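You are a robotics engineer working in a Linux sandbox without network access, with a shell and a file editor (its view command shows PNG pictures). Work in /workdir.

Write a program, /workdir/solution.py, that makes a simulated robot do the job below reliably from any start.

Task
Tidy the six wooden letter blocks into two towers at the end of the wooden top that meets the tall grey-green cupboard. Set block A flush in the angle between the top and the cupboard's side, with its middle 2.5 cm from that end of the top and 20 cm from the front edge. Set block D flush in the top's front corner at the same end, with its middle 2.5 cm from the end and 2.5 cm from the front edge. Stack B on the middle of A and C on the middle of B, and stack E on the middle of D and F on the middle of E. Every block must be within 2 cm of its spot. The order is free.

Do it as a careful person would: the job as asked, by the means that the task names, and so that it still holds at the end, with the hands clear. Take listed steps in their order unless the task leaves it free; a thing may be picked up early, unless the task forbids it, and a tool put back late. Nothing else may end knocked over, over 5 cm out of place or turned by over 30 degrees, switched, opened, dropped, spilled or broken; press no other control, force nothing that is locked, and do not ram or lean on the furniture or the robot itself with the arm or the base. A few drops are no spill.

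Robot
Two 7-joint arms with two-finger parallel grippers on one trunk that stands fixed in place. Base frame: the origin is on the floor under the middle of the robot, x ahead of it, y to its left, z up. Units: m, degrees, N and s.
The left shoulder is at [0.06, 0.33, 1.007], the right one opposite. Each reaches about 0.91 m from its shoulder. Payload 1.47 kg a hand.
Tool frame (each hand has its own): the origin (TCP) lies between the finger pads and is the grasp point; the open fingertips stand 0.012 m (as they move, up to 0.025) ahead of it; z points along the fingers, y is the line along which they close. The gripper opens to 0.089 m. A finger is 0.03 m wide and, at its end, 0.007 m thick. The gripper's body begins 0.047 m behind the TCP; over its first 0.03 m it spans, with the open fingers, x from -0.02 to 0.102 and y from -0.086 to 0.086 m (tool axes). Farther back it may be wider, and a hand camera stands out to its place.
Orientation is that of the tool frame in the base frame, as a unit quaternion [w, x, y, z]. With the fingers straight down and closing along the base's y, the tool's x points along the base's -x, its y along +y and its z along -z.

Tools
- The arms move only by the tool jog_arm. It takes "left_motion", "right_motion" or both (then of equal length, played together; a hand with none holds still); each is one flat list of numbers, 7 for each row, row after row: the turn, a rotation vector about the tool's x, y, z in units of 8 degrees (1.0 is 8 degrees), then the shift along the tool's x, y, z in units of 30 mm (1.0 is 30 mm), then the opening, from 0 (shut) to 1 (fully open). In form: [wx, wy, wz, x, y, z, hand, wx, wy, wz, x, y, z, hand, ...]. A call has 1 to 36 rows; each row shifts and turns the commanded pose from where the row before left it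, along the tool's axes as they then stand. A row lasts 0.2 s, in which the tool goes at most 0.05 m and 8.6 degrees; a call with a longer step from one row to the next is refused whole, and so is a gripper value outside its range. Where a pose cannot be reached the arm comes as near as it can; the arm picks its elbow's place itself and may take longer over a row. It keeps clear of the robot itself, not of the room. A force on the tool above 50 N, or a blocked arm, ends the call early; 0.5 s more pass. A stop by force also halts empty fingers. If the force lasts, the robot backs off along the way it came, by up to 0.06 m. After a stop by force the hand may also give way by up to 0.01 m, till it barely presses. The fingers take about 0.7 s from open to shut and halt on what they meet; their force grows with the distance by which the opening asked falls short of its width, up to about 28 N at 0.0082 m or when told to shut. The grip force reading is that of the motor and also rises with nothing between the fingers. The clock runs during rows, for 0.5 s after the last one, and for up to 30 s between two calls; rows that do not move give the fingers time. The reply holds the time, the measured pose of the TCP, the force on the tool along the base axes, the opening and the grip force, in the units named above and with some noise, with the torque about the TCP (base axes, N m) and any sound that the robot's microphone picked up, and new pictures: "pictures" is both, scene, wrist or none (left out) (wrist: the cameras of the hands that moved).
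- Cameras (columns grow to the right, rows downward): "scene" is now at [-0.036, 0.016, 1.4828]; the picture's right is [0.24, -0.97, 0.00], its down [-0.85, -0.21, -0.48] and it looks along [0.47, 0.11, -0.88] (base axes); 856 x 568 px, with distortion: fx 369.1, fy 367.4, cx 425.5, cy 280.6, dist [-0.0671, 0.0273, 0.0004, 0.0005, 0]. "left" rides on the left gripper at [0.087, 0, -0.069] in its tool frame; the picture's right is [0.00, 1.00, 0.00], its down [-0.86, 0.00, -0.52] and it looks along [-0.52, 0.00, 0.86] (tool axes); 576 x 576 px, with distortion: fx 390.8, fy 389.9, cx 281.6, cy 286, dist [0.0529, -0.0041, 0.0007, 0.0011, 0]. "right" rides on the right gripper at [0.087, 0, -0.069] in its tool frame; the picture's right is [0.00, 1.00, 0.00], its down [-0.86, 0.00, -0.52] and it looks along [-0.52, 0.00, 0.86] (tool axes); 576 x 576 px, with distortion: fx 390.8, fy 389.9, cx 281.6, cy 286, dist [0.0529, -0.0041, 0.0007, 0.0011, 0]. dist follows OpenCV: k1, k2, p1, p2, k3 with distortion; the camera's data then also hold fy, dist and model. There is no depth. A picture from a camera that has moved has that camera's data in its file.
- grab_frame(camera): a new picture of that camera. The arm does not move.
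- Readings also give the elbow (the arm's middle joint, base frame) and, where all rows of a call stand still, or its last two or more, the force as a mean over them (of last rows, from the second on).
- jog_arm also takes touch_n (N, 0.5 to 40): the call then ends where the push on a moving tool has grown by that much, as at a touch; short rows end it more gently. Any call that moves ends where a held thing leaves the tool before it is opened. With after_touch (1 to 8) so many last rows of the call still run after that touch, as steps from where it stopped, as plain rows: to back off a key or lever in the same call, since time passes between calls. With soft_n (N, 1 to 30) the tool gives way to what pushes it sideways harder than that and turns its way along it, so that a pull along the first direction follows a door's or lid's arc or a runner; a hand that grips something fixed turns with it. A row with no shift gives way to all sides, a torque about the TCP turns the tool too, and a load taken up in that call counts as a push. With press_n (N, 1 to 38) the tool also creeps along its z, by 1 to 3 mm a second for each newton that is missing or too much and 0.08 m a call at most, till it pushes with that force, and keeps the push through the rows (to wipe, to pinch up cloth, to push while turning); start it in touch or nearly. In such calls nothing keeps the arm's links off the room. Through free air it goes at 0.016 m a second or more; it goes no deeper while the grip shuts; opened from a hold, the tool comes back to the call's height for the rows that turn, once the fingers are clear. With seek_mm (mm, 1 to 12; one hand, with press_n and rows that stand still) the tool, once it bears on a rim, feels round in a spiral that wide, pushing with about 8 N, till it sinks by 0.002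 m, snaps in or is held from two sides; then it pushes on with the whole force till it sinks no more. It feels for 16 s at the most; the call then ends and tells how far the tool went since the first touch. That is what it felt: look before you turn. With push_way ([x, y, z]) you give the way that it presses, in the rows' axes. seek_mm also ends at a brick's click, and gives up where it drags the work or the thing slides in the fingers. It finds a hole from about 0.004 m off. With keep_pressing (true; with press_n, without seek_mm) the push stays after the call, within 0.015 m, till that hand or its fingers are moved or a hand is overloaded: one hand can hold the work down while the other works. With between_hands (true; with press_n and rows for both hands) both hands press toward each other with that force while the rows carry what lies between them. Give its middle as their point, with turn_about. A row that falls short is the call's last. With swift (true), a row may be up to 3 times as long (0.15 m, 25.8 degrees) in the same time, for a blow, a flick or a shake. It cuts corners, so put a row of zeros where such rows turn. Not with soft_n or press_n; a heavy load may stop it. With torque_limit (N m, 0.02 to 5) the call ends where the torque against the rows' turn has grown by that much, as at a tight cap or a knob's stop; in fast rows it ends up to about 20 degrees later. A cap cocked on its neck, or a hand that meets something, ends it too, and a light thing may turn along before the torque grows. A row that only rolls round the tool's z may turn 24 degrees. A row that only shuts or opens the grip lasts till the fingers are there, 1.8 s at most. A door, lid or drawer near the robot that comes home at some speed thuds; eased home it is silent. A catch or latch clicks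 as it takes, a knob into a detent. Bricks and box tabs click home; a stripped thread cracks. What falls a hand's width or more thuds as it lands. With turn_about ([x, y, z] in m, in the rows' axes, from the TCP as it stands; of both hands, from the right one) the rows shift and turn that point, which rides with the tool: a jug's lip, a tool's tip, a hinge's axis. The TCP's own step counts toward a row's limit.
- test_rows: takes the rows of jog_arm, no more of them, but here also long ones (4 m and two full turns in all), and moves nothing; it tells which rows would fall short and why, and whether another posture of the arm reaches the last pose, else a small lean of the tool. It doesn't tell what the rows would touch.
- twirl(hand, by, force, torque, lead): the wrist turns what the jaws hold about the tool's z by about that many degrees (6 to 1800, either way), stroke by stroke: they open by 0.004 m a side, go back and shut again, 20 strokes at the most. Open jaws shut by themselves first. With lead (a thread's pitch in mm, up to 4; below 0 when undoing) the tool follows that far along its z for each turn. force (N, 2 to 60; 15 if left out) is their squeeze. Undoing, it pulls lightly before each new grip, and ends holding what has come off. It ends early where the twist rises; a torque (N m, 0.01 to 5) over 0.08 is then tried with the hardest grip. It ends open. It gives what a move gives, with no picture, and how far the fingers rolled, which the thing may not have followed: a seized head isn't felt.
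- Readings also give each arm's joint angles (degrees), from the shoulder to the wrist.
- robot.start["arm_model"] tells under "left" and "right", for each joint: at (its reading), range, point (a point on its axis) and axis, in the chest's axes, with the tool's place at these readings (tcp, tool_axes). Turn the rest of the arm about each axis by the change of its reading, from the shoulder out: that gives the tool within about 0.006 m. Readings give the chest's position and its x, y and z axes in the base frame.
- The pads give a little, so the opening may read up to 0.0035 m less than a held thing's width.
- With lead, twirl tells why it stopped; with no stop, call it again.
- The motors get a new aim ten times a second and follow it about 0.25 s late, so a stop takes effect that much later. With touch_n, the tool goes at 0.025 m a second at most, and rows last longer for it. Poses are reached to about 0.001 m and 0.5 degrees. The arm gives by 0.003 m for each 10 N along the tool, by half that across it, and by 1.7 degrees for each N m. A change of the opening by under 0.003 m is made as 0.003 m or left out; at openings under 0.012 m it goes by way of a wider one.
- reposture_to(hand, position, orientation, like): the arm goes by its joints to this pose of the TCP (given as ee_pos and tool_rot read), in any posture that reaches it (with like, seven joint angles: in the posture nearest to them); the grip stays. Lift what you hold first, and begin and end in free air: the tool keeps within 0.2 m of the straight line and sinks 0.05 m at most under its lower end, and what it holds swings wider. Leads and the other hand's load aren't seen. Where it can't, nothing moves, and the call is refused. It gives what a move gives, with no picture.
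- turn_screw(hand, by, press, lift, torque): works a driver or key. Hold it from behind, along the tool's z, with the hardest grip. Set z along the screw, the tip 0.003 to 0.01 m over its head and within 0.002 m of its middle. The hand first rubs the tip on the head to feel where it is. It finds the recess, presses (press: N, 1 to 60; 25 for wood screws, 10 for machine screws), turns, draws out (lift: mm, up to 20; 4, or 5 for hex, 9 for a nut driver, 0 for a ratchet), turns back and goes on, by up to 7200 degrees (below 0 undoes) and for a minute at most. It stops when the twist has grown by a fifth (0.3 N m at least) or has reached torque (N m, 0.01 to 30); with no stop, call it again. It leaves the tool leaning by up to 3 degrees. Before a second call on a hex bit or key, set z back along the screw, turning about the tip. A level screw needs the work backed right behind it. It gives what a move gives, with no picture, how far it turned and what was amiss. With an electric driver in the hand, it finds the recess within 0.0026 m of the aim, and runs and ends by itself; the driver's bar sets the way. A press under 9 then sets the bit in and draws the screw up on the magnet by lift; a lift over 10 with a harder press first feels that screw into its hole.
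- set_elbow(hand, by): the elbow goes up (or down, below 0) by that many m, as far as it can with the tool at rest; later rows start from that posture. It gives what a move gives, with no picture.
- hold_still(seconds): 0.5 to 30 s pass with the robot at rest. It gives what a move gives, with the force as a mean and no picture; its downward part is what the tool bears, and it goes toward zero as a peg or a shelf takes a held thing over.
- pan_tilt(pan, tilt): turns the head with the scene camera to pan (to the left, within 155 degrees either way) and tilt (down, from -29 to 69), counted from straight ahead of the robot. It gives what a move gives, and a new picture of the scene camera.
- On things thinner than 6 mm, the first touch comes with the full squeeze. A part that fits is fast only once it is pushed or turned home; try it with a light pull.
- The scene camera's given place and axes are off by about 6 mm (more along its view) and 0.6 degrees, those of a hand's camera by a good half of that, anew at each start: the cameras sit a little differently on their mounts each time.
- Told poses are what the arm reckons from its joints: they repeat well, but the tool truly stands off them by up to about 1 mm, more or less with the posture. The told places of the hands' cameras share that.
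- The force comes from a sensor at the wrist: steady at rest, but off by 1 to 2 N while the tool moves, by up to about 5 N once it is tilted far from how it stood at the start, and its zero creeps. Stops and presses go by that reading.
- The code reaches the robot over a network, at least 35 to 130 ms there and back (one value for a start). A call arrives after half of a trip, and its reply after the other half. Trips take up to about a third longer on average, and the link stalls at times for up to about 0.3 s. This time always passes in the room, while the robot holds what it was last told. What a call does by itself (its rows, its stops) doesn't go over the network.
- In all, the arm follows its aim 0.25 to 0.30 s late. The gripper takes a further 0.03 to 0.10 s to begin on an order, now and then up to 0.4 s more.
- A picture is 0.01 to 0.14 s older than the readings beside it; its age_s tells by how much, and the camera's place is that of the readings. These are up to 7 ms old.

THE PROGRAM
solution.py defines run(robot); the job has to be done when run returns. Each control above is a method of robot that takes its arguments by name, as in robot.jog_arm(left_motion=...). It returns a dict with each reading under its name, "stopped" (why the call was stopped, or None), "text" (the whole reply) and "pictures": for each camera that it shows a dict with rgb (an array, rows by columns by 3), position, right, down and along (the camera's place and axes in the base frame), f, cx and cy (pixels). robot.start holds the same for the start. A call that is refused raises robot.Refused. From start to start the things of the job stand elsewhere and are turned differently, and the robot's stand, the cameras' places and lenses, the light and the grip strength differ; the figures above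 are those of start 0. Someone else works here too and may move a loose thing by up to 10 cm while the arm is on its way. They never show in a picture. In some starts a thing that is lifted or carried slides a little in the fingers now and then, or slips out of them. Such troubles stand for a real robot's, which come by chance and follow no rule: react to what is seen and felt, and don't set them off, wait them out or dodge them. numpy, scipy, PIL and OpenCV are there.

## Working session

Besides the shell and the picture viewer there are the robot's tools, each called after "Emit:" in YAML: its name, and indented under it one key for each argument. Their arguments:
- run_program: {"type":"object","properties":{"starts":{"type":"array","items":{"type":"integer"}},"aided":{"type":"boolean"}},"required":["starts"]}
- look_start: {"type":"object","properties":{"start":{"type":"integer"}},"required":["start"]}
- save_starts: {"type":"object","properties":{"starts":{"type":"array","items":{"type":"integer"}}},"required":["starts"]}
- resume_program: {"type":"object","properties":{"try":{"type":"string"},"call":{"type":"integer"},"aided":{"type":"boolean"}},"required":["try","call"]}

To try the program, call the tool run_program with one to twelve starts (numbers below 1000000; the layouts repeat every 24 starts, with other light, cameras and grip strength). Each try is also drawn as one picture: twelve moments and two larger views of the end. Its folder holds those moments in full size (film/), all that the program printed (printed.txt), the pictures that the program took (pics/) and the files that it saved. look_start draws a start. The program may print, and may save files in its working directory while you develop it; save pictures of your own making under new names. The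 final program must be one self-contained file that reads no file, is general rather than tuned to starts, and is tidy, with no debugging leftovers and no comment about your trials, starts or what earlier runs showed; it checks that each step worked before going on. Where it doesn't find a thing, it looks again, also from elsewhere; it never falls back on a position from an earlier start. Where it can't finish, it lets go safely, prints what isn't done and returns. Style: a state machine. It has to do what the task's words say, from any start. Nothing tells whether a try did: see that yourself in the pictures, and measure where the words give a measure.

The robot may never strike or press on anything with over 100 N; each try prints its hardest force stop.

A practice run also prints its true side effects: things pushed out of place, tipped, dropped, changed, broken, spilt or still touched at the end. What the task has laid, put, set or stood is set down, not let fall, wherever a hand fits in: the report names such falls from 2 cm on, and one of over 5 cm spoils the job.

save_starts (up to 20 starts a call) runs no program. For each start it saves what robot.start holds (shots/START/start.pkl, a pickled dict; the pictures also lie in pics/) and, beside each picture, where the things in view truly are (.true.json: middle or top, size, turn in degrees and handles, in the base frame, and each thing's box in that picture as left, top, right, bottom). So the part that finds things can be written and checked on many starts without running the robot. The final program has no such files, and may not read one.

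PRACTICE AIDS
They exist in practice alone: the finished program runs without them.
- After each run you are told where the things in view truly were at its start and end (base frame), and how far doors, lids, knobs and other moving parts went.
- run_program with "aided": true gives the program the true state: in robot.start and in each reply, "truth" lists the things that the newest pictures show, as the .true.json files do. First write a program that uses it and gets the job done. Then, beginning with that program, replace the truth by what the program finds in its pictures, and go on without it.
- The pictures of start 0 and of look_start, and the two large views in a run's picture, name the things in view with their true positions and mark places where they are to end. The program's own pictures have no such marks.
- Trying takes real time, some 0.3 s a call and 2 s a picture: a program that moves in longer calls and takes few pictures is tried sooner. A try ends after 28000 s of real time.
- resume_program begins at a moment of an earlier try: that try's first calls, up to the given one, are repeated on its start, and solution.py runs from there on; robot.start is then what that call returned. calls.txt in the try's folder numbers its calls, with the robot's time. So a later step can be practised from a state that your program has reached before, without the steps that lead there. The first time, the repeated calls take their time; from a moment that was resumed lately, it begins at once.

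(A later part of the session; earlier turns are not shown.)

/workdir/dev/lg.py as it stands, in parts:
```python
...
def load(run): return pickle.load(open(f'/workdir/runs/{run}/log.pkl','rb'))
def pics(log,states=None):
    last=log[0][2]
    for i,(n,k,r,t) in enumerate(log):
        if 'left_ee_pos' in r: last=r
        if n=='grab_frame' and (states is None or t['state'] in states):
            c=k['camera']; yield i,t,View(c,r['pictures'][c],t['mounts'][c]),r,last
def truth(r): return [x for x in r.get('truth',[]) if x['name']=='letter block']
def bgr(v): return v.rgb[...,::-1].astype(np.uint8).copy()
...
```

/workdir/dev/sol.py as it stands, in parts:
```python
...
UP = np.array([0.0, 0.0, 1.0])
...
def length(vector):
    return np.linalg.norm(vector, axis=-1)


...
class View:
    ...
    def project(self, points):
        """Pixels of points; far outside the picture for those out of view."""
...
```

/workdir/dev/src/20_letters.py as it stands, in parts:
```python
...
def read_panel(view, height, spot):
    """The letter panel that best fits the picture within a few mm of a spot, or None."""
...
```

```bash
cd /workdir/dev/src; cat 70_job.py
```

```text
# ---------------------------------------------------------------------------- the job

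TOLERANCE = 0.008     # a block farther than this from its target is set again
MOVES_PER_BLOCK = 14  # grasps tried on one block before it is left
LOOK_HEIGHT = 0.17    # least height of a hand over the top while it looks around
PLAY_AREA = (0.17, 0.30, 0.0), 0.33  # middle and reach, on the top, of where blocks are sought
# Points over the top that each hand looks straight down on, for the edges and the other things.
OVERHEAD_VIEWS = {"right": [(0.27, 0.24, SIDE), (0.08, 0.12, 0.0)],
                  "left": [(0.27, 0.38, 2 * SIDE), (0.16, 0.48, 2 * SIDE), (0.08, 0.58, SIDE)]}


class State(Enum):
    FIND_TOP = auto()  # the top's height and corner, roughly
    SURVEY = auto()    # cameras, edges, blocks and other things, closely
    CHOOSE = auto()    # the next block, and how to move it
    APPROACH = auto()  # go above the block and look again
    GRASP = auto()
    CARRY = auto()
    SET_DOWN = auto()
    CHECK = auto()     # see where the block has come to stand
    PUT_AWAY = auto()  # the block in the hand can't go to its target: find it another place
    DROPPED = auto()   # the block has slipped out of the hand
    SEARCH = auto()    # look around for blocks whose place isn't known
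    REVIEW = auto()    # look at the finished towers
    FINISH = auto()    # let go, clear the hands and report
    END = auto()


class Job:
    """The state machine. Each state is the method of that name, which returns the next state."""

    def __init__(self, robot):
        self.robot, self.body = robot, Body(robot)
        self.arms = list(self.body.arms.values())
        self.room = None
        self.blocks = {}        # where the blocks are believed to be
        self.settled = set()    # blocks that the hand has set down, and not lost since
        self.abandoned = {}     # blocks that are left, with the reason
        self.tries = Counter()  # moves begun, by block
        self.failed = []        # moves that didn't work out
        self.move = None
        self.setbacks = 0       # times that the block in the hand couldn't be set down
        self.busy = None        # the arm that is away from its parking place

    def run(self):
        state = State.FIND_TOP
        while state is not State.END:
            state = getattr(self, state.name.lower())()

    # What is known.

    def target(self, letter):
        if letter in SUPPORTS:
            return Block(self.blocks[SUPPORTS[letter]].centre + UP * SIDE, self.room.yaw)
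        return Block(self.room.spot(letter), self.room.yaw)

    def ready_for(self, letter):
        return letter not in SUPPORTS or self.in_place(SUPPORTS[letter])

    def in_place(self, letter):
        return (letter in self.blocks and letter in self.settled and self.ready_for(letter)
                and length(self.blocks[letter].centre - self.target(letter).centre) < TOLERANCE)

    def forget(self, letter):
        self.blocks.pop(letter, None)
        self.settled.discard(letter)

    def planner(self, letter):
        return Planner(self.arms, self.room, self.blocks, letter, self.failed)

    def measure(self, view, letter):
        """A block as this picture shows it near its believed place, or None."""
        block = self.blocks[letter]
        sighting = read_panel(view, block.top, block.centre[:2])
        return sighting.block if sighting and sighting.clear and sighting.letter == letter else None

    def observe(self, view, focus="", levels=(0,)):
        """Take in the letters that a picture shows. Blocks in `focus` are measured anew, others
        only if they have moved. Returns the letters seen and those that have moved."""
        middle, reach = self.room.to_base(PLAY_AREA[0]), PLAY_AREA[1]
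        seen = {sighting.letter: sighting.block for level in levels for sighting in
                find_panels(view, self.room.height + SIDE * (level + 1), middle, reach)}
        expected = {letter: self.measure(view, letter) for letter in self.blocks}
        seen.update({letter: block for letter, block in expected.items() if block})
        moved = {letter for letter, block in seen.items()
                 if letter not in self.blocks or block.differs(self.blocks[letter])}
        for letter, block in seen.items():
            if letter in moved or letter in focus:
                self.blocks[letter] = block
        for letter, block in list(self.blocks.items()):
            if letter not in seen and any(block.above(lower) for lower in seen.values()):
                self.forget(letter)
        return set(seen), moved

    # Getting about with an empty hand.

    def parking_pose(self, arm, height):
        place = np.array([*arm.shoulder[:2] + [0.22, np.copysign(0.12, arm.shoulder[1])], height + 0.22])
        roll = np.clip(arm.roll(arm.pose.position, arm.pose.heading), -145 * DEG, 145 * DEG)
        return Pose(place, bearing(place - arm.shoulder) + roll)

    def pilot(self, arm):
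        return Pilot(arm, self.room, self.blocks.values(), self.body.openings[arm.hand])

    def park(self):
        """Take the busy arm out of the other's way and raise its elbow. Returns whether it got there."""
        arm = self.busy
        if arm:
            pilot = self.pilot(arm)
            route = pilot.travel(arm.here, self.parking_pose(arm, self.room.height))
            if not (route and self.body.drive(arm, route.poses)):
                return False
            self.body.raise_elbow(arm)
        self.busy = None
        return True

    def engage(self, arm):
        """Make this arm the busy one, if the other can be parked."""
        if arm is self.busy or self.park():
            self.busy = arm
        return arm is self.busy

    def look_at(self, arm, point, roll, distance=0.27):
        """A picture of a point, or of as near it as this arm gets with that roll; or None."""
        if not self.engage(arm):
            return None
        pilot = Pilot(arm, self.room, self.blocks.values(), FULL_OPENING)
        heading, lean = bearing(point - arm.shoulder) + roll, -28 * DEG * np.cos(roll)
        for back in np.arange(0, 0.3, 0.03):
            pose = arm.looking_at(point + back * arm.homeward(point), heading, lean, distance)
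            pose = pose.at_height(max(pose.position[2], self.room.height + LOOK_HEIGHT))
            route = pilot.travel(arm.here, pose)
            if route:
                self.body.drive(arm, route.poses, FULL_OPENING)
                return self.body.view(arm.hand)
        return None

    def look_around(self, arm, point):
        """Pictures of a point from four sides."""
        side = np.copysign(1, arm.roll(arm.pose.position, arm.pose.heading))
        views = (self.look_at(arm, point, side * roll * DEG) for roll in (135, 45, -45, -135))
        return filter(None, views)

    def rise(self, arm, z):
        """Go up to a height: drawn back where the reach needs that, else as far as the arm gets."""
        pilot, straight_up = self.pilot(arm), arm.pose.at_height(max(z, arm.pose.position[2]))
        goal = pilot.above(arm.pose, z - arm.pose.position[2])
        route = goal and pilot.straight(arm.here, goal)
        self.body.drive(arm, route.poses if route else list(filter(arm.reaches, between(arm.pose, straight_up))))

    def lower(self, arm, z):
        """Go down slowly until something is touched, to this height at most."""
        self.body.drive(arm, between(arm.pose, arm.pose.at_height(z), step=0.0015), touch_n=2.5)

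    def look_again(self, letter):
        """The block's place counts as known only if the busy hand's camera now shows it."""
        seen, _ = self.observe(self.body.view(self.busy.hand), focus=letter)
        if letter not in seen:
            self.forget(letter)
        return State.CHOOSE

    # The states.

    def find_top(self):
        body, pairs, height = self.body, [], None
        views = {arm.hand: body.view(arm.hand, self.robot.start) for arm in self.arms}
        for shift in ([-0.07, 0, 0], [0, 0.05, 0.03], [0.07, 0, 0.03]):
            for arm in self.arms:
                body.drive(arm, between(arm.pose, arm.pose.shifted(np.array(shift))))
                pairs.append((views[arm.hand], body.view(arm.hand)))
                views[arm.hand] = pairs[-1][1]
            height = find_height(pairs)
            if height:
                break
        else:
            return State.FINISH
        for arm in self.arms:
            body.drive(arm, between(arm.pose, facing_like(self.parking_pose(arm, height), arm.pose)))
            body.raise_elbow(arm)
        for pan, tilt in ((0, 48), (-15, 42), (15, 55)):
            self.overview = body.view_from_head(pan, tilt)
            self.room = find_corner(self.overview, height)
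            front = self.room and find_cupboard_front(self.overview, self.room)
            if front is not None:
                self.room.cupboard_front = front
                return State.SURVEY
        return State.SURVEY if self.room else State.FINISH

    def survey(self):
        room, views, records = self.room, [], []
        middle, reach = room.to_base(PLAY_AREA[0]), PLAY_AREA[1]
        for offset in ([0, 0, 0], [-0.04, -0.08, 0], [0.04, 0.06, 0]):
            for arm in self.arms[::-1]:
                new = list(self.look_around(arm, room.to_base(np.add([0.15, 0.33, SIDE], offset))))
                roll = np.copysign(45 * DEG, arm.roll(arm.pose.position, arm.pose.heading))
                new += filter(None, (self.look_at(arm, room.to_base(np.add(place, offset)), roll)
                                     for place in OVERHEAD_VIEWS[arm.hand]))
                records += [(view, sighting) for view in new
                            for sighting in find_panels(view, room.height + SIDE, middle, reach)]
                views += new
            if any(sum(view.camera == hand for view, _ in records) < 8 for hand in HANDS):
                continue
            height, misfit = calibrate(records, {hand: self.body.mounts[hand] for hand in HANDS}, room.height)
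            edges = fit_edges(views, Room([*room.corner[:2], height], room.yaw))
            if edges and misfit < 1.5:
                break
        else:
            self.room = None
            return State.FINISH
        edges.cupboard_front = room.cupboard_front + edges.to_top(room.corner)[0]
        self.room = edges
        for view, sighting in records:
            again = read_panel(view, height + SIDE, view.lift(sighting.pixel[None], height + SIDE)[0, :2])
            if again and again.clear:
                self.blocks[again.letter] = again.block
        self.room.gaps = map_clutter([self.overview, *views], self.room, self.blocks.values())
        return State.CHOOSE

    def choose(self):
        wanted = [letter for letter in LETTERS if letter not in self.abandoned]
        if any(letter not in self.blocks for letter in wanted):
            return State.SEARCH
        letter = next((l for l in wanted if self.ready_for(l) and not self.in_place(l)), None)
        if letter is None:
            return State.REVIEW
        self.tries[letter] += 1
        if self.tries[letter] > MOVES_PER_BLOCK:
            self.abandoned[letter] = "it could not be brought to its spot"
            return State.CHOOSE
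        self.move = self.plan_for(letter)
        if self.move:
            return State.APPROACH
        if self.busy or self.failed:
            self.park()
            self.failed.clear()
        else:
            self.abandoned[letter] = "there is no safe way to move it"
        return State.CHOOSE

    def plan_for(self, letter):
        """The next move for a block: its own, or one that makes room for it."""
        source, target = self.blocks[letter], self.target(letter)
        others = {name: block for name, block in self.blocks.items()
                  if name != letter and not self.in_place(name)}
        in_the_way = [name for name, block in others.items()
                      if block.above(source) or block.apart(target) < 1.5 * SIDE]
        move = None if in_the_way else self.planner(letter).plan_toward(source, target, self.busy)
        near = [name for name, block in others.items()
                if min(block.apart(source), block.apart(target)) < 3 * SIDE]
        for name in sorted(in_the_way or near, key=lambda name: others[name].apart(source)):
            if not move and not any(block.above(others[name]) for block in self.blocks.values()):
                move = self.planner(name).plan_aside(others[name], others[name], self.busy)
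        return move

    def approach(self):
        move, arm = self.move, self.move.arm
        planner = self.planner(move.letter)
        route = self.engage(arm) and planner.to_block(arm, arm.here, move.grip, move.source)
        if not (route and self.body.drive(arm, route.poses, GRASP_OPENING)):
            self.failed.append(move)
            return State.CHOOSE
        seen, moved = self.observe(self.body.view(arm.hand), focus=move.letter)
        if move.letter not in seen:
            self.failed.append(move)
            self.forget(move.letter)
            return State.SEARCH
        if moved:
            return State.CHOOSE
        move.source = self.blocks[move.letter].facing(move.source.yaw)
        return State.GRASP

    def grasp(self):
        move, arm = self.move, self.move.arm
        route = self.planner(move.letter).onto_block(arm, arm.here, move.grip, move.source)
        if route and self.body.drive(arm, route.poses, touch_n=4):
            self.body.drive(arm, [], 0.0)
            if arm.holds_block:
                self.settled.discard(move.letter)
                self.setbacks = 0
                self.body.view(arm.hand)
                return State.CARRY
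            self.body.drive(arm, [], GRASP_OPENING)
        self.failed.append(move)
        self.rise(arm, move.source.centre[2] + LOOK_RISE)
        return self.look_again(move.letter)

    def carry(self):
        move, arm = self.move, self.move.arm
        route = self.planner(move.letter).to_target(arm, arm.here, move.grip, move.target)
        arrived = route and self.body.drive(arm, route.poses)
        if not arm.holds_block:
            return State.DROPPED
        return State.SET_DOWN if arrived else State.PUT_AWAY

    def set_down(self):
        move, arm = self.move, self.move.arm
        view = self.body.view(arm.hand)
        support = SUPPORTS.get(move.letter) if move.target.top > self.room.height + 1.5 * SIDE else None
        if support:
            seen = self.measure(view, support)
            print("SUPPORT", seen and ((seen.centre - self.blocks[support].centre) * 1000).round(1))
            if seen:
                self.blocks[support] = seen
            else:
                self.forget(support)
            if not self.in_place(support):
                return State.PUT_AWAY
            move.target = replace(move.target, centre=self.target(move.letter).centre)
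        route = self.planner(move.letter).onto_target(arm, arm.here, move.grip, move.target)
        if not route:
            return State.PUT_AWAY
        rest = route.end.shifted(-UP * NEARLY_DOWN)
        if self.body.drive(arm, route.poses, touch_n=4) and arm.holds_block:
            self.lower(arm, rest.position[2] - 0.008)
        print("TOUCH", ((arm.pose.position - rest.position) * 1000).round(1))
        if not arm.holds_block:
            return State.DROPPED
        if not -0.006 < arm.pose.position[2] - rest.position[2] < 0.012:
            self.forget(support)
            return State.PUT_AWAY
        self.body.drive(arm, [], GRASP_OPENING)
        self.blocks[move.letter] = move.target
        self.settled.add(move.letter)
        return State.CHECK

    def check(self):
        move, arm = self.move, self.move.arm
        route = self.planner(move.letter).off_block(arm, arm.here, move.target)
        if not (route and self.body.drive(arm, route.poses)):
            self.rise(arm, move.target.centre[2] + LOOK_RISE)
        return self.look_again(move.letter)

    def put_away(self):
        move, arm = self.move, self.move.arm
        self.failed.append(replace(move))
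        self.setbacks += 1
        place = self.setbacks <= 3 and self.planner(move.letter).place_for_held(move)
        if place:
            move.target = place
            return State.CARRY
        self.lower(arm, self.room.height)
        return State.DROPPED

    def dropped(self):
        move, arm = self.move, self.move.arm
        self.forget(move.letter)
        self.body.drive(arm, [], GRASP_OPENING)
        self.rise(arm, self.room.height + LOOK_HEIGHT)
        return self.look_again(move.letter)

    def search(self):
        missing = [l for l in LETTERS if l not in self.blocks and l not in self.abandoned]
        arms = sorted(self.arms, key=lambda arm: arm is not self.busy)
        for place in ([0.12, 0.15, SIDE], [0.15, 0.36, SIDE]):
            for arm in arms:
                for view in self.look_around(arm, self.room.to_base(place)):
                    self.observe(view, levels=(0, 1, 2))
                    if all(letter in self.blocks for letter in missing):
                        return State.CHOOSE
        self.abandoned.update({l: "it was not found" for l in missing if l not in self.blocks})
        return State.CHOOSE

    def review(self):
        for tower in TOWERS:
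            letter = next((letter for letter in tower[::-1] if self.in_place(letter)), None)
            if letter is None:
                continue
            arms = sorted(self.arms, key=lambda arm: arm is not self.busy)
            point = self.blocks[letter].centre + UP * SIDE / 2
            views = itertools.chain.from_iterable(self.look_around(arm, point) for arm in arms)
            if not any(letter in self.observe(view, focus=letter)[0] for view in views):
                self.forget(letter)
            if not self.in_place(letter):
                return State.CHOOSE
        return State.FINISH

    def finish(self):
        if self.room:
            self.park()
        undone = [l for l in LETTERS if not (self.room and self.in_place(l))]
        print("Not done:" if undone else "Both towers stand.", undone, self.abandoned)
        return State.END


def run(robot):
    Job(robot).run()
```

```bash
cd /workdir; ls runs | tail -8; ls runs/009_start1; ls runs/009_start1/film; sed -n 40,50p runs/009_start1/calls.txt | cut -c1-250; cat > /tmp/a.py <<'E'
import sys; sys.path.insert(0,'/workdir/dev')
from lg import *
log=load('009_start1')
for i in range(39,48):
    n,k,r,t=log[i]
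    print(i,n,t['state'],r.get('clock'),r.get('left_ee_pos'),r.get('left_wrist_force'),r.get('left_grip_width'),len(k.get('left_motion',[]))//7)
    for x in truth(r): print('     ',x['centre'],x.get('turn'),x.get('tilt'))
print(log[44][2]['text'][:1500])
E
OMP_NUM_THREADS=1 python3 /tmp/a.py
```

```text
008_start0
008_start1
008_start2
008_start3
009_start1
009_start3
009_start4
009_start5
calls.txt
film
film.png
log.pkl
pics
printed.txt
solution.py
00_0s.png
01_14s.png
02_20s.png
03_40s.png
04_73s.png
05_105s.png
06_118s.png
07_141s.png
08_172s.png
09_207s.png
10_233s.png
11_261s.png
40 98.1 s grab_frame
41 103.1 s jog_arm
42 104.6 s jog_arm
43 104.7 s grab_frame
44 110.4 s jog_arm
45 116.0 s jog_arm
46 116.0 s grab_frame
47 117.9 s jog_arm
48 120.0 s jog_arm
49 121.0 s jog_arm
50 122.6 s jog_arm
39 jog_arm approach 98.0 [0.6007, 0.2856, 0.9596] [-0.4, 0.5, 0.5] 0.06 28
      [0.602, 0.294, 0.87] None 0
      [0.6, 0.101, 0.87] None 0
      [0.496, 0.099, 0.87] None 0
      [0.48, 0.281, 0.87] None 0
      [0.61, 0.191, 0.87] None 0
      [0.509, 0.198, 0.87] None 0
40 grab_frame approach None None None None 0
      [0.602, 0.294, 0.87] None 0
      [0.6, 0.101, 0.87] None 0
      [0.496, 0.099, 0.87] None 0
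      [0.48, 0.281, 0.87] None 0
      [0.61, 0.191, 0.87] None 0
      [0.509, 0.198, 0.87] None 0
41 jog_arm grasp 103.1 [0.5997, 0.2867, 0.8849] [-0.3, 0.5, 0.9] 0.06 5
      [0.602, 0.294, 0.87] None 0
      [0.6, 0.101, 0.87] None 0
      [0.496, 0.099, 0.87] None 0
      [0.48, 0.281, 0.87] None 0
      [0.61, 0.191, 0.87] None 0
      [0.509, 0.198, 0.87] None 0
42 jog_arm grasp 104.6 [0.6009, 0.2865, 0.8849] [-0.8, 1.0, 0.8] 0.04 2
      [0.603, 0.294, 0.87] None 0
      [0.6, 0.101, 0.87] None 0
      [0.496, 0.099, 0.87] None 0
      [0.48, 0.281, 0.87] None 0
      [0.61, 0.191, 0.87] None 0
      [0.509, 0.198, 0.87] None 0
43 grab_frame grasp None None None None 0
      [0.603, 0.294, 0.87] None 0
      [0.6, 0.101, 0.87] None 0
      [0.496, 0.099, 0.87] None 0
      [0.48, 0.281, 0.87] None 0
      [0.61, 0.191, 0.87] None 0
      [0.509, 0.198, 0.87] None 0
44 jog_arm carry 110.4 [0.4749, 0.2457, 0.932] [-0.1, 0.0, -0.3] 0.04 25
      [0.474, 0.246, 0.915] None 26
      [0.6, 0.101, 0.87] None 0
      [0.496, 0.099, 0.87] None 0
      [0.478, 0.289, 0.87] None 0
      [0.61, 0.191, 0.87] None 0
      [0.509, 0.198, 0.87] None 0
45 jog_arm carry 116.0 [0.6045, -0.1417, 0.9133] [0.1, -0.4, -1.0] 0.04 25
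      [0.604, -0.149, 0.899] None 0
      [0.6, 0.101, 0.87] None 0
      [0.496, 0.099, 0.87] None 0
      [0.478, 0.289, 0.87] None 0
      [0.61, 0.191, 0.87] None 0
      [0.542, 0.146, 0.87] None 0
46 grab_frame set_down None None None None 0
      [0.604, -0.149, 0.899] None 0
      [0.6, 0.101, 0.87] None 0
      [0.496, 0.099, 0.87] None 0
      [0.478, 0.289, 0.87] None 0
      [0.61, 0.191, 0.87] None 0
      [0.542, 0.146, 0.87] None 0
47 jog_arm set_down 117.9 [0.6049, -0.1428, 0.8921] [0.2, -0.2, -1.1] 0.04 4
      [0.605, -0.15, 0.877] None 0
      [0.6, 0.101, 0.87] None 0
      [0.496, 0.099, 0.87] None 0
      [0.478, 0.289, 0.87] None 0
      [0.61, 0.191, 0.87] None 0
      [0.542, 0.146, 0.87] None 0
clock: 110.4
left_ee_pos: [0.4749, 0.2457, 0.932]
left_tool_rot: [0.0, 0.973, 0.231, -0.001]
left_wrist_force: [-0.1, 0.0, -0.3]
left_wrist_torque: [0.01, -0.03, -0.01]
left_grip_width: 0.04
left_grip_force: 22.2
left_joint angles: [-49.7, -12.4, 58.6, 129.7, 12.6, 57.6, 28.2]
left_elbow: [0.0709, 0.2729, 1.299]
right_ee_pos: [0.2814, -0.4506, 1.066]
right_tool_rot: [0.001, 0.772, -0.635, 0.001]
right_wrist_force: [0.2, -0.5, -0.1]
right_wrist_torque: [0.06, 0.03, -0.01]
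right_grip_width: 0.0888
right_grip_force: 0.1
right_joint angles: [-34.2, -45.2, 3.7, 137.7, 2.5, 87.2, 47.2]
right_elbow: [-0.0801, -0.231, 1.2511]
left joints allow a turn about the tool's z of: [210.0, -180.0]
chest position: [0.0, 0.0001, 1.0071]
chest axes: [[1.0, 0.0, 0.0], [0.0, 1.0, 0.0], [0.0, 0.0, 1.0]]
head pan, tilt: [0.0, 48.1]
```

```bash
cd /workdir; cat dev/mont.py; cat runs/009_start4/printed.txt | cut -c1-120 | head -50; cat > /tmp/a.py <<'E'
import sys; sys.path.insert(0,'/workdir/dev')
from lg import *
ims=[]
for run,calls in (('009_start4',(66,72,78)),('009_start3',(91,))):
    log=load(run)
    for i,t,v,r,last in pics(log,('approach',)):
        if i in calls:
            L=t['move'][0]; c,y=t['blocks'][L]
            s=read_panel(v,c[2]+.02,c[:2])
            print(run,i,L,c,truth(r)[:6] and [x['centre'] for x in truth(r)],s)
            im=bgr(v); p=v.project(c+UP*.02); cv2.circle(im,tuple(p.astype(int)),5,(0,0,255),2); ims.append(cv2.resize(im,(450,450)))
cv2.imwrite('/tmp/m.png',np.hstack(ims))
E
OMP_NUM_THREADS=1 python3 /tmp/a.py
```

```text
import sys, cv2, numpy as np
def mont(files, cols, scale=1.0, labels=None):
    ims=[]
    for i,f in enumerate(files):
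        im=cv2.imread(f) if isinstance(f,str) else f
        im=cv2.resize(im,None,fx=scale,fy=scale,interpolation=cv2.INTER_AREA if scale<1 else cv2.INTER_CUBIC)
        if labels: cv2.putText(im,str(labels[i]),(5,20),0,0.6,(0,0,255),2)
        ims.append(im)
    h=max(i.shape[0] for i in ims); w=max(i.shape[1] for i in ims)
    rows=(len(ims)+cols-1)//cols
    out=np.zeros((rows*h,cols*w,3),np.uint8)
    for k,im in enumerate(ims):
        out[k//cols*h:k//cols*h+im.shape[0],k%cols*w:k%cols*w+im.shape[1]]=im
    return out
room [ 0.3558 -0.1721  0.8501] -0.1 0.12 ABCDEF
38 A:l l26 h-97>90 to [ 0.556 -0.147  0.87 ]
TOUCH [0.2 0.1 0.5]
50 B:l l26 h-91>90 to [ 0.556 -0.146  0.91 ]
SUPPORT [-0.  -0.6  0. ]
TOUCH [ 0.5 -0.1  0.5]
64 C:l l33 h0>90 to [ 0.556 -0.147  0.95 ]
66 approach>SEARCH
70 search>CHOOSE
70 C:l l26 h0>90 to [ 0.556 -0.147  0.95 ]
72 approach>SEARCH
76 search>CHOOSE
76 C:l l40 h0>90 to [ 0.556 -0.147  0.95 ]
78 approach>SEARCH
82 search>CHOOSE
82 C:l l26 h90>90 to [ 0.556 -0.147  0.95 ]
89 grasp>CHOOSE
89 choose>SEARCH
91 search>CHOOSE
91 C:l l26 h85>90 to [ 0.556 -0.147  0.95 ]
SUPPORT [0.3 0.1 0. ]
TOUCH [ 0.4 -0.3  0.4]
103 D:l l0 h-90>180 to [ 0.381 -0.147  0.87 ]
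TOUCH [0.3 0.3 0.1]
115 E:l l0 h127>90 to [ 0.381 -0.147  0.91 ]
SUPPORT [-0.7 -0.7  0. ]
TOUCH [ 0.4 -0.1 -0.4]
128 F:l l0 h90>90 to [ 0.38  -0.147  0.95 ]
SUPPORT [ 0.2 -0.   0. ]
TOUCH [ 0.1 -0.1 -0.4]
140 choose>REVIEW
144 review>FINISH
Both towers stand. [] {}
144 finish>END
cpu 59
009_start4 66 C [0.4298 0.1151 0.8701] [[0.556, -0.145, 0.87], [0.557, -0.146, 0.91], [0.43, 0.115, 0.87], [0.43, 0.295, 0.87], [0.567, 0.214, 0.87], [0.44, 0.205, 0.87]] Sighting(letter='C', block=Block(centre=array([0.4282, 0.1148, 0.8701]), yaw=np.float64(1.5824340314386234)), pixel=array([285.9355, 236.9295]), size=np.float64(0.9502792194020003), below=np.float64(0.07863928620146066), quality=np.float32(0.41443855), legibility=np.float64(0.7372936581337438), ink=np.float32(1.8713478))
009_start4 72 C [0.4292 0.1145 0.8701] [[0.556, -0.145, 0.87], [0.557, -0.146, 0.91], [0.43, 0.115, 0.87], [0.43, 0.295, 0.87], [0.567, 0.214, 0.87], [0.44, 0.205, 0.87]] Sighting(letter='F', block=Block(centre=array([0.4323, 0.115 , 0.8701]), yaw=np.float64(-1.567086015225157)), pixel=array([286.8896, 241.188 ]), size=np.float64(1.053183362315758), below=np.float64(0.09339591910313338), quality=np.float32(0.35626218), legibility=np.float64(0.2177435662768598), ink=np.float32(0.12950179))
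009_start4 78 C [0.4294 0.1146 0.8701] [[0.556, -0.145, 0.87], [0.557, -0.146, 0.91], [0.43, 0.115, 0.87], [0.43, 0.295, 0.87], [0.567, 0.214, 0.87], [0.44, 0.205, 0.87]] Sighting(letter='F', block=Block(centre=array([0.426 , 0.1104, 0.8701]), yaw=np.float64(1.5674503956132124)), pixel=array([299.9043, 227.1249]), size=np.float64(1.0019424383877777), below=np.float64(0.06583979319697997), quality=np.float32(0.36780968), legibility=np.float64(0.09233145390423696), ink=np.float32(0.054888964))
009_start3 91 C [0.6379 0.0122 0.8698] [[0.756, -0.247, 0.87], [0.756, -0.248, 0.91], [0.638, 0.012, 0.87], [0.63, 0.179, 0.87], [0.76, 0.089, 0.87], [0.632, 0.075, 0.87]] Sighting(letter='F', block=Block(centre=array([0.6412, 0.0162, 0.8698]), yaw=np.float64(-2.89805146450511)), pixel=array([270.6535, 235.4222]), size=np.float64(0.9528851034585386), below=np.float64(0.06633935785111589), quality=np.float32(0.45165208), legibility=np.float64(0.06070770913676522), ink=np.float32(0.07444303))
```

View /tmp/m.png

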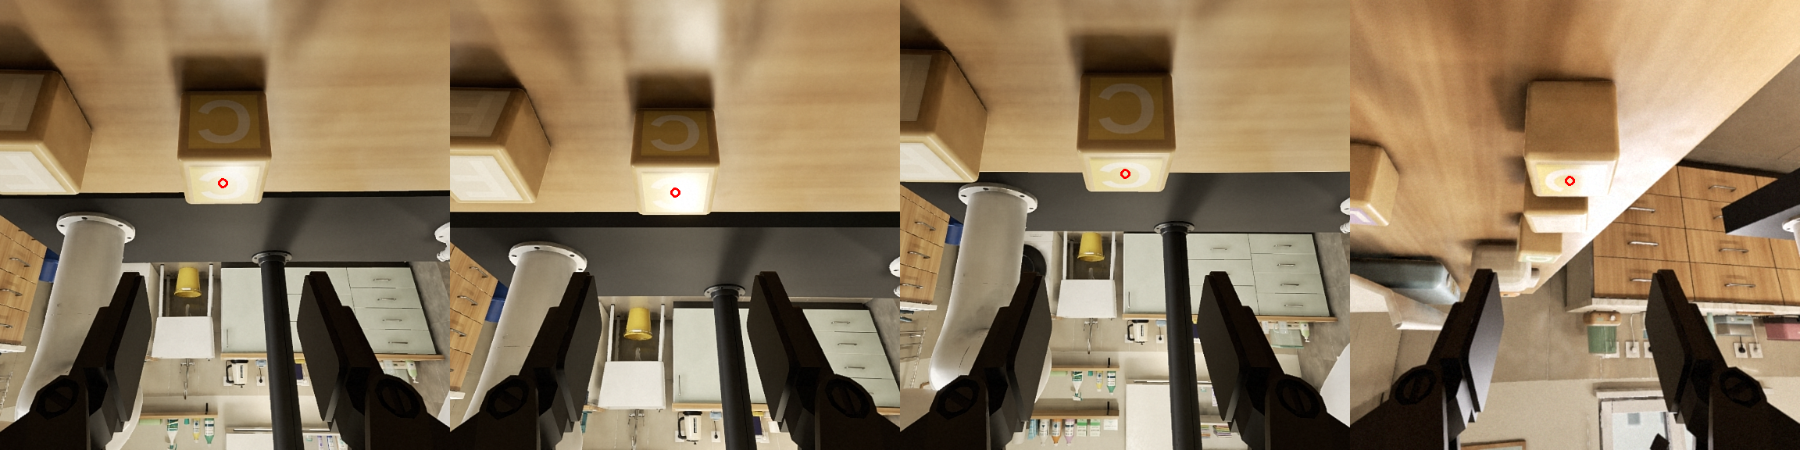

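```bash
cd /workdir; cat > dev/ev.py <<'E'
"""events in aided logs: blocks that moved while not in the hand"""
import sys,os; sys.path.insert(0,'/workdir/dev')
from lg import *
def events(run):
    log=load(run); prev=None; out=[]
    for i,(n,k,r,t) in enumerate(log):
        T=truth(r)
        if not T or not t: continue
        if n in('jog_arm','set_elbow'): last=r
        if prev is None: prev={}
        if len(T)==6: named=dict(zip('ABCDEF',T))
        else: continue
        for L,x in named.items():
            c=np.array(x['centre'])
            if L in prev and length(c-prev[L])>.0035:
                held=t['move'] and t['move'][0]==L and t['state'] in('carry','set_down','put_away')
                if not held: out.append('%s@%d(%s %s) %s>%s t%s'%(L,i,t['state'],t['move'] and t['move'][0],prev[L][:2],c,x.get('tilt')))
            prev[L]=c
    return out
if __name__=='__main__':
    for run in sorted(os.listdir('/workdir/runs')):
        if any(run.startswith(a) for a in sys.argv[1:]) and os.path.exists(f'/workdir/runs/{run}/log.pkl'):
            try: print(run,*events(run),sep='\n   ')
            except Exception as e: print(run,'ERR',e)
E
OMP_NUM_THREADS=1 python3 dev/ev.py 00[3-9] 003 004 005 006 007 008 009 | cut -c1-110; python3 - <<'E'
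import json
print(json.load(open('/workdir/shots/5/pics/000_scene.true.json'))) if 0 else None
E
ls shots/5 shots/5/pics
```

```text
003_start0 ERR not enough values to unpack (expected 4, got 2)
004_start3 ERR not enough values to unpack (expected 4, got 2)
005_start3 ERR not enough values to unpack (expected 4, got 2)
006_start0
006_start20
006_start3
007_start0
008_start0
   F@123(grasp F) [0.428 0.159]>[0.407 0.066 0.87 ] t0
008_start1
008_start2
   D@109(approach D) [0.53  0.121]>[0.585 0.14  0.87 ] t0
   D@110(approach D) [0.585 0.14 ]>[0.593 0.143 0.87 ] t0
008_start3
009_start1
   D@44(carry A) [0.48  0.281]>[0.478 0.289 0.87 ] t0
   F@45(carry A) [0.509 0.198]>[0.542 0.146 0.87 ] t0
   F@66(grasp C) [0.542 0.146]>[0.546 0.154 0.87 ] t0
009_start3
009_start4
   C@85(grasp C) [0.43  0.115]>[0.508 0.07  0.87 ] t0
009_start5
   A@39(approach A) [0.612 0.288]>[0.675 0.277 0.87 ] t0
   A@40(approach A) [0.675 0.277]>[0.686 0.275 0.87 ] t0
   A@41(approach E) [0.686 0.275]>[0.71 0.27 0.87] t0
   E@119(dropped E) [0.603 0.292]>[0.595 0.296 0.87 ] t90
shots/5:
pics
start.pkl

shots/5/pics:
000_left.json
000_left.png
000_left.true.json
000_right.json
000_right.png
000_right.true.json
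000_scene.json
000_scene.png
000_scene.true.json
```

```bash
cd /workdir; cat > /tmp/a.py <<'E'
import sys; sys.path.insert(0,'/workdir/dev')
from lg import *
log=load('009_start5')
for i in range(114,121):
    n,k,r,t=log[i]
    print(i,n,t['state'],r.get('clock'),r.get('left_ee_pos'),r.get('left_tool_rot'),r.get('left_grip_width'),len(k.get('left_motion',[]))//7,r.get('stopped'),[(x['centre'],x.get('tilt')) for x in truth(r) if x['centre'][1]>.2])
print(log[118][3]['move'])
print([l for l in log[118][2]['text'].split('\n') if not l.startswith(('left_','right_','chest','truth'))])
import json
for x in log[0][2]['truth']: print({k:v for k,v in x.items() if k not in('box','boxes')})
E
OMP_NUM_THREADS=1 python3 /tmp/a.py | cut -c1-330; grep -n "^[0-9]" runs/009_start5/printed.txt | head -30 | cut -c1-100
```

```text
114 grab_frame approach None None None None 0 None [([0.71, 0.27, 0.87], 0), ([0.48, 0.29, 0.87], 0), ([0.597, 0.224, 0.87], 0), ([0.497, 0.218, 0.87], 0)]
115 jog_arm grasp 221.1 [0.5968, 0.223, 0.8794] [0.001, 0.71, -0.704, -0.001] 0.06 5 None [([0.71, 0.27, 0.87], 0), ([0.48, 0.29, 0.87], 0), ([0.597, 0.224, 0.87], 0), ([0.497, 0.218, 0.87], 0)]
116 jog_arm grasp 222.6 [0.5968, 0.223, 0.8795] [0.001, 0.71, -0.704, -0.001] 0.0399 2 None [([0.71, 0.27, 0.87], 0), ([0.48, 0.29, 0.87], 0), ([0.597, 0.224, 0.87], 0), ([0.497, 0.218, 0.87], 0)]
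117 grab_frame grasp None None None None 0 None [([0.71, 0.27, 0.87], 0), ([0.48, 0.29, 0.87], 0), ([0.597, 0.224, 0.87], 0), ([0.497, 0.218, 0.87], 0)]
118 jog_arm carry 224.4 [0.5963, 0.2245, 0.9435] [-0.002, 0.707, -0.707, 0.003] 0.0081 7 stopped in row 7 (left hand): the held thing left the tool; the commanded pose is now the measured one [([0.71, 0.27, 0.87], 0), ([0.48, 0.29, 0.87], 0), ([0.603, 0.292, 0.875], 89), ([0.497, 0.218, 0.87], 0)]
119 jog_arm dropped 225.3 [0.5965, 0.2248, 0.9438] [0.001, 0.708, -0.706, 0.0] 0.06 2 None [([0.71, 0.27, 0.87], 0), ([0.48, 0.29, 0.87], 0), ([0.595, 0.296, 0.87], 90), ([0.497, 0.218, 0.87], 0)]
120 jog_arm dropped 226.9 [0.5959, 0.2247, 1.0185] [0.001, 0.707, -0.707, 0.0] 0.06 5 None [([0.71, 0.27, 0.87], 0), ([0.48, 0.29, 0.87], 0), ([0.595, 0.296, 0.87], 90), ([0.497, 0.218, 0.87], 0)]
('E', 'left', np.float64(0.0), array([0.    , 0.    , 0.0105]), array([0.5973, 0.2233, 0.8686]), np.float64(4.716832811753971), array([0.5963, 0.2247, 0.8686]), np.float64(4.712313431216845))
['clock: 224.4', "left joints allow a turn about the tool's z of: [130.0, -240.0]", 'head pan, tilt: [0.1, 48.1]', 'stopped in row 7 (left hand): the held thing left the tool; the commanded pose is now the measured one']
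{'name': 'letter block', 'centre': [0.612, 0.288, 0.87], 'size': [0.04, 0.04, 0.04], 'yaw': -88.0, 'tilt': 0, 'foot_top_z': [0.85, 0.89]}
{'name': 'letter block', 'centre': [0.598, 0.124, 0.87], 'size': [0.04, 0.04, 0.04], 'yaw': 105.0, 'tilt': 0, 'foot_top_z': [0.85, 0.89]}
{'name': 'letter block', 'centre': [0.477, 0.124, 0.87], 'size': [0.04, 0.04, 0.04], 'yaw': 167.0, 'tilt': 0, 'foot_top_z': [0.85, 0.89]}
{'name': 'letter block', 'centre': [0.48, 0.29, 0.87], 'size': [0.04, 0.04, 0.04], 'yaw': 90.0, 'tilt': 0, 'foot_top_z': [0.85, 0.89]}
{'name': 'letter block', 'centre': [0.61, 0.2, 0.87], 'size': [0.04, 0.04, 0.04], 'yaw': 90.0, 'tilt': 0, 'foot_top_z': [0.85, 0.89]}
{'name': 'letter block', 'centre': [0.497, 0.218, 0.87], 'size': [0.04, 0.04, 0.04], 'yaw': 172.0, 'tilt': 0, 'foot_top_z': [0.85, 0.89]}
{'name': 'used nappy', 'centre': [0.51, 0.4, 0.877], 'corners': [[0.473, 0.433, 0.884], [0.487, 0.356, 0.87], [0.547, 0.367, 0.884], [0.533, 0.444, 0.883]], 'top_z': 0.904}
{'name': 'wipes warmer lid', 'centre': [0.789, 0.11, 0.959], 'handles': [[0.709, 0.11, 0.957]], 'moves': 'turns', 'axis': [0.0, 1.0, 0.0], 'pivot': [0.862, 0.11, 0.955], 'now': -0.0, 'shut_open': [0.0, 105.0]}
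{'name': 'linen cupboard door', 'centre': [0.538, -0.434, 1.07], 'handles': [[0.493, -0.64, 1.05]], 'moves': 'turns', 'axis': [0.0, 0.0, -1.0], 'pivot': [0.531, -0.192, 0.0], 'now': 0.0, 'shut_open': [0.0, 100.0]}
{'name': 'wipes warmer power button', 'centre': [0.711, 0.18, 0.87], 'handles': [[0.708, 0.18, 0.87]], 'moves': 'slides', 'axis': [1.0, 0.0, 0.0], 'now': -0.0, 'shut_open': [0.0, 0.002]}
{'name': 'wipes warmer', 'centre': [0.788, 0.11, 0.901], 'size': [0.236, 0.151, 0.103], 'yaw': -90.0, 'tilt': 0, 'foot_top_z': [0.85, 0.953]}
2:38 A:l l26 h-88>90 to [ 0.606 -0.15   0.869]
3:40 approach>CHOOSE
4:40 E:l l0 h-90>-90 to [0.596 0.225 0.869]
6:52 E:l l0 h-90>-90 to [0.596 0.225 0.869]
8:64 E:l l0 h-90>-90 to [0.596 0.225 0.869]
10:76 E:l l0 h-90>-90 to [0.596 0.225 0.869]
12:88 E:l l0 h-90>-90 to [0.596 0.225 0.869]
14:100 E:l l0 h-90>-90 to [0.596 0.225 0.869]
16:112 E:l l0 h-90>-90 to [0.596 0.225 0.869]
18:118 carry>DROPPED
19:121 dropped>CHOOSE
20:121 choose>SEARCH
21:161 search>CHOOSE
22:161 choose>CHOOSE
23:161 choose>CHOOSE
24:161 choose>CHOOSE
25:161 choose>CHOOSE
26:161 choose>CHOOSE
27:161 choose>CHOOSE
28:161 choose>CHOOSE
29:161 D:r l26 h-180>180 to [ 0.431 -0.15   0.869]
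30:164 approach>CHOOSE
31:164 D:r l26 h-180>180 to [ 0.431 -0.15   0.869]
33:176 choose>REVIEW
34:178 review>FINISH
36:180 finish>END
```

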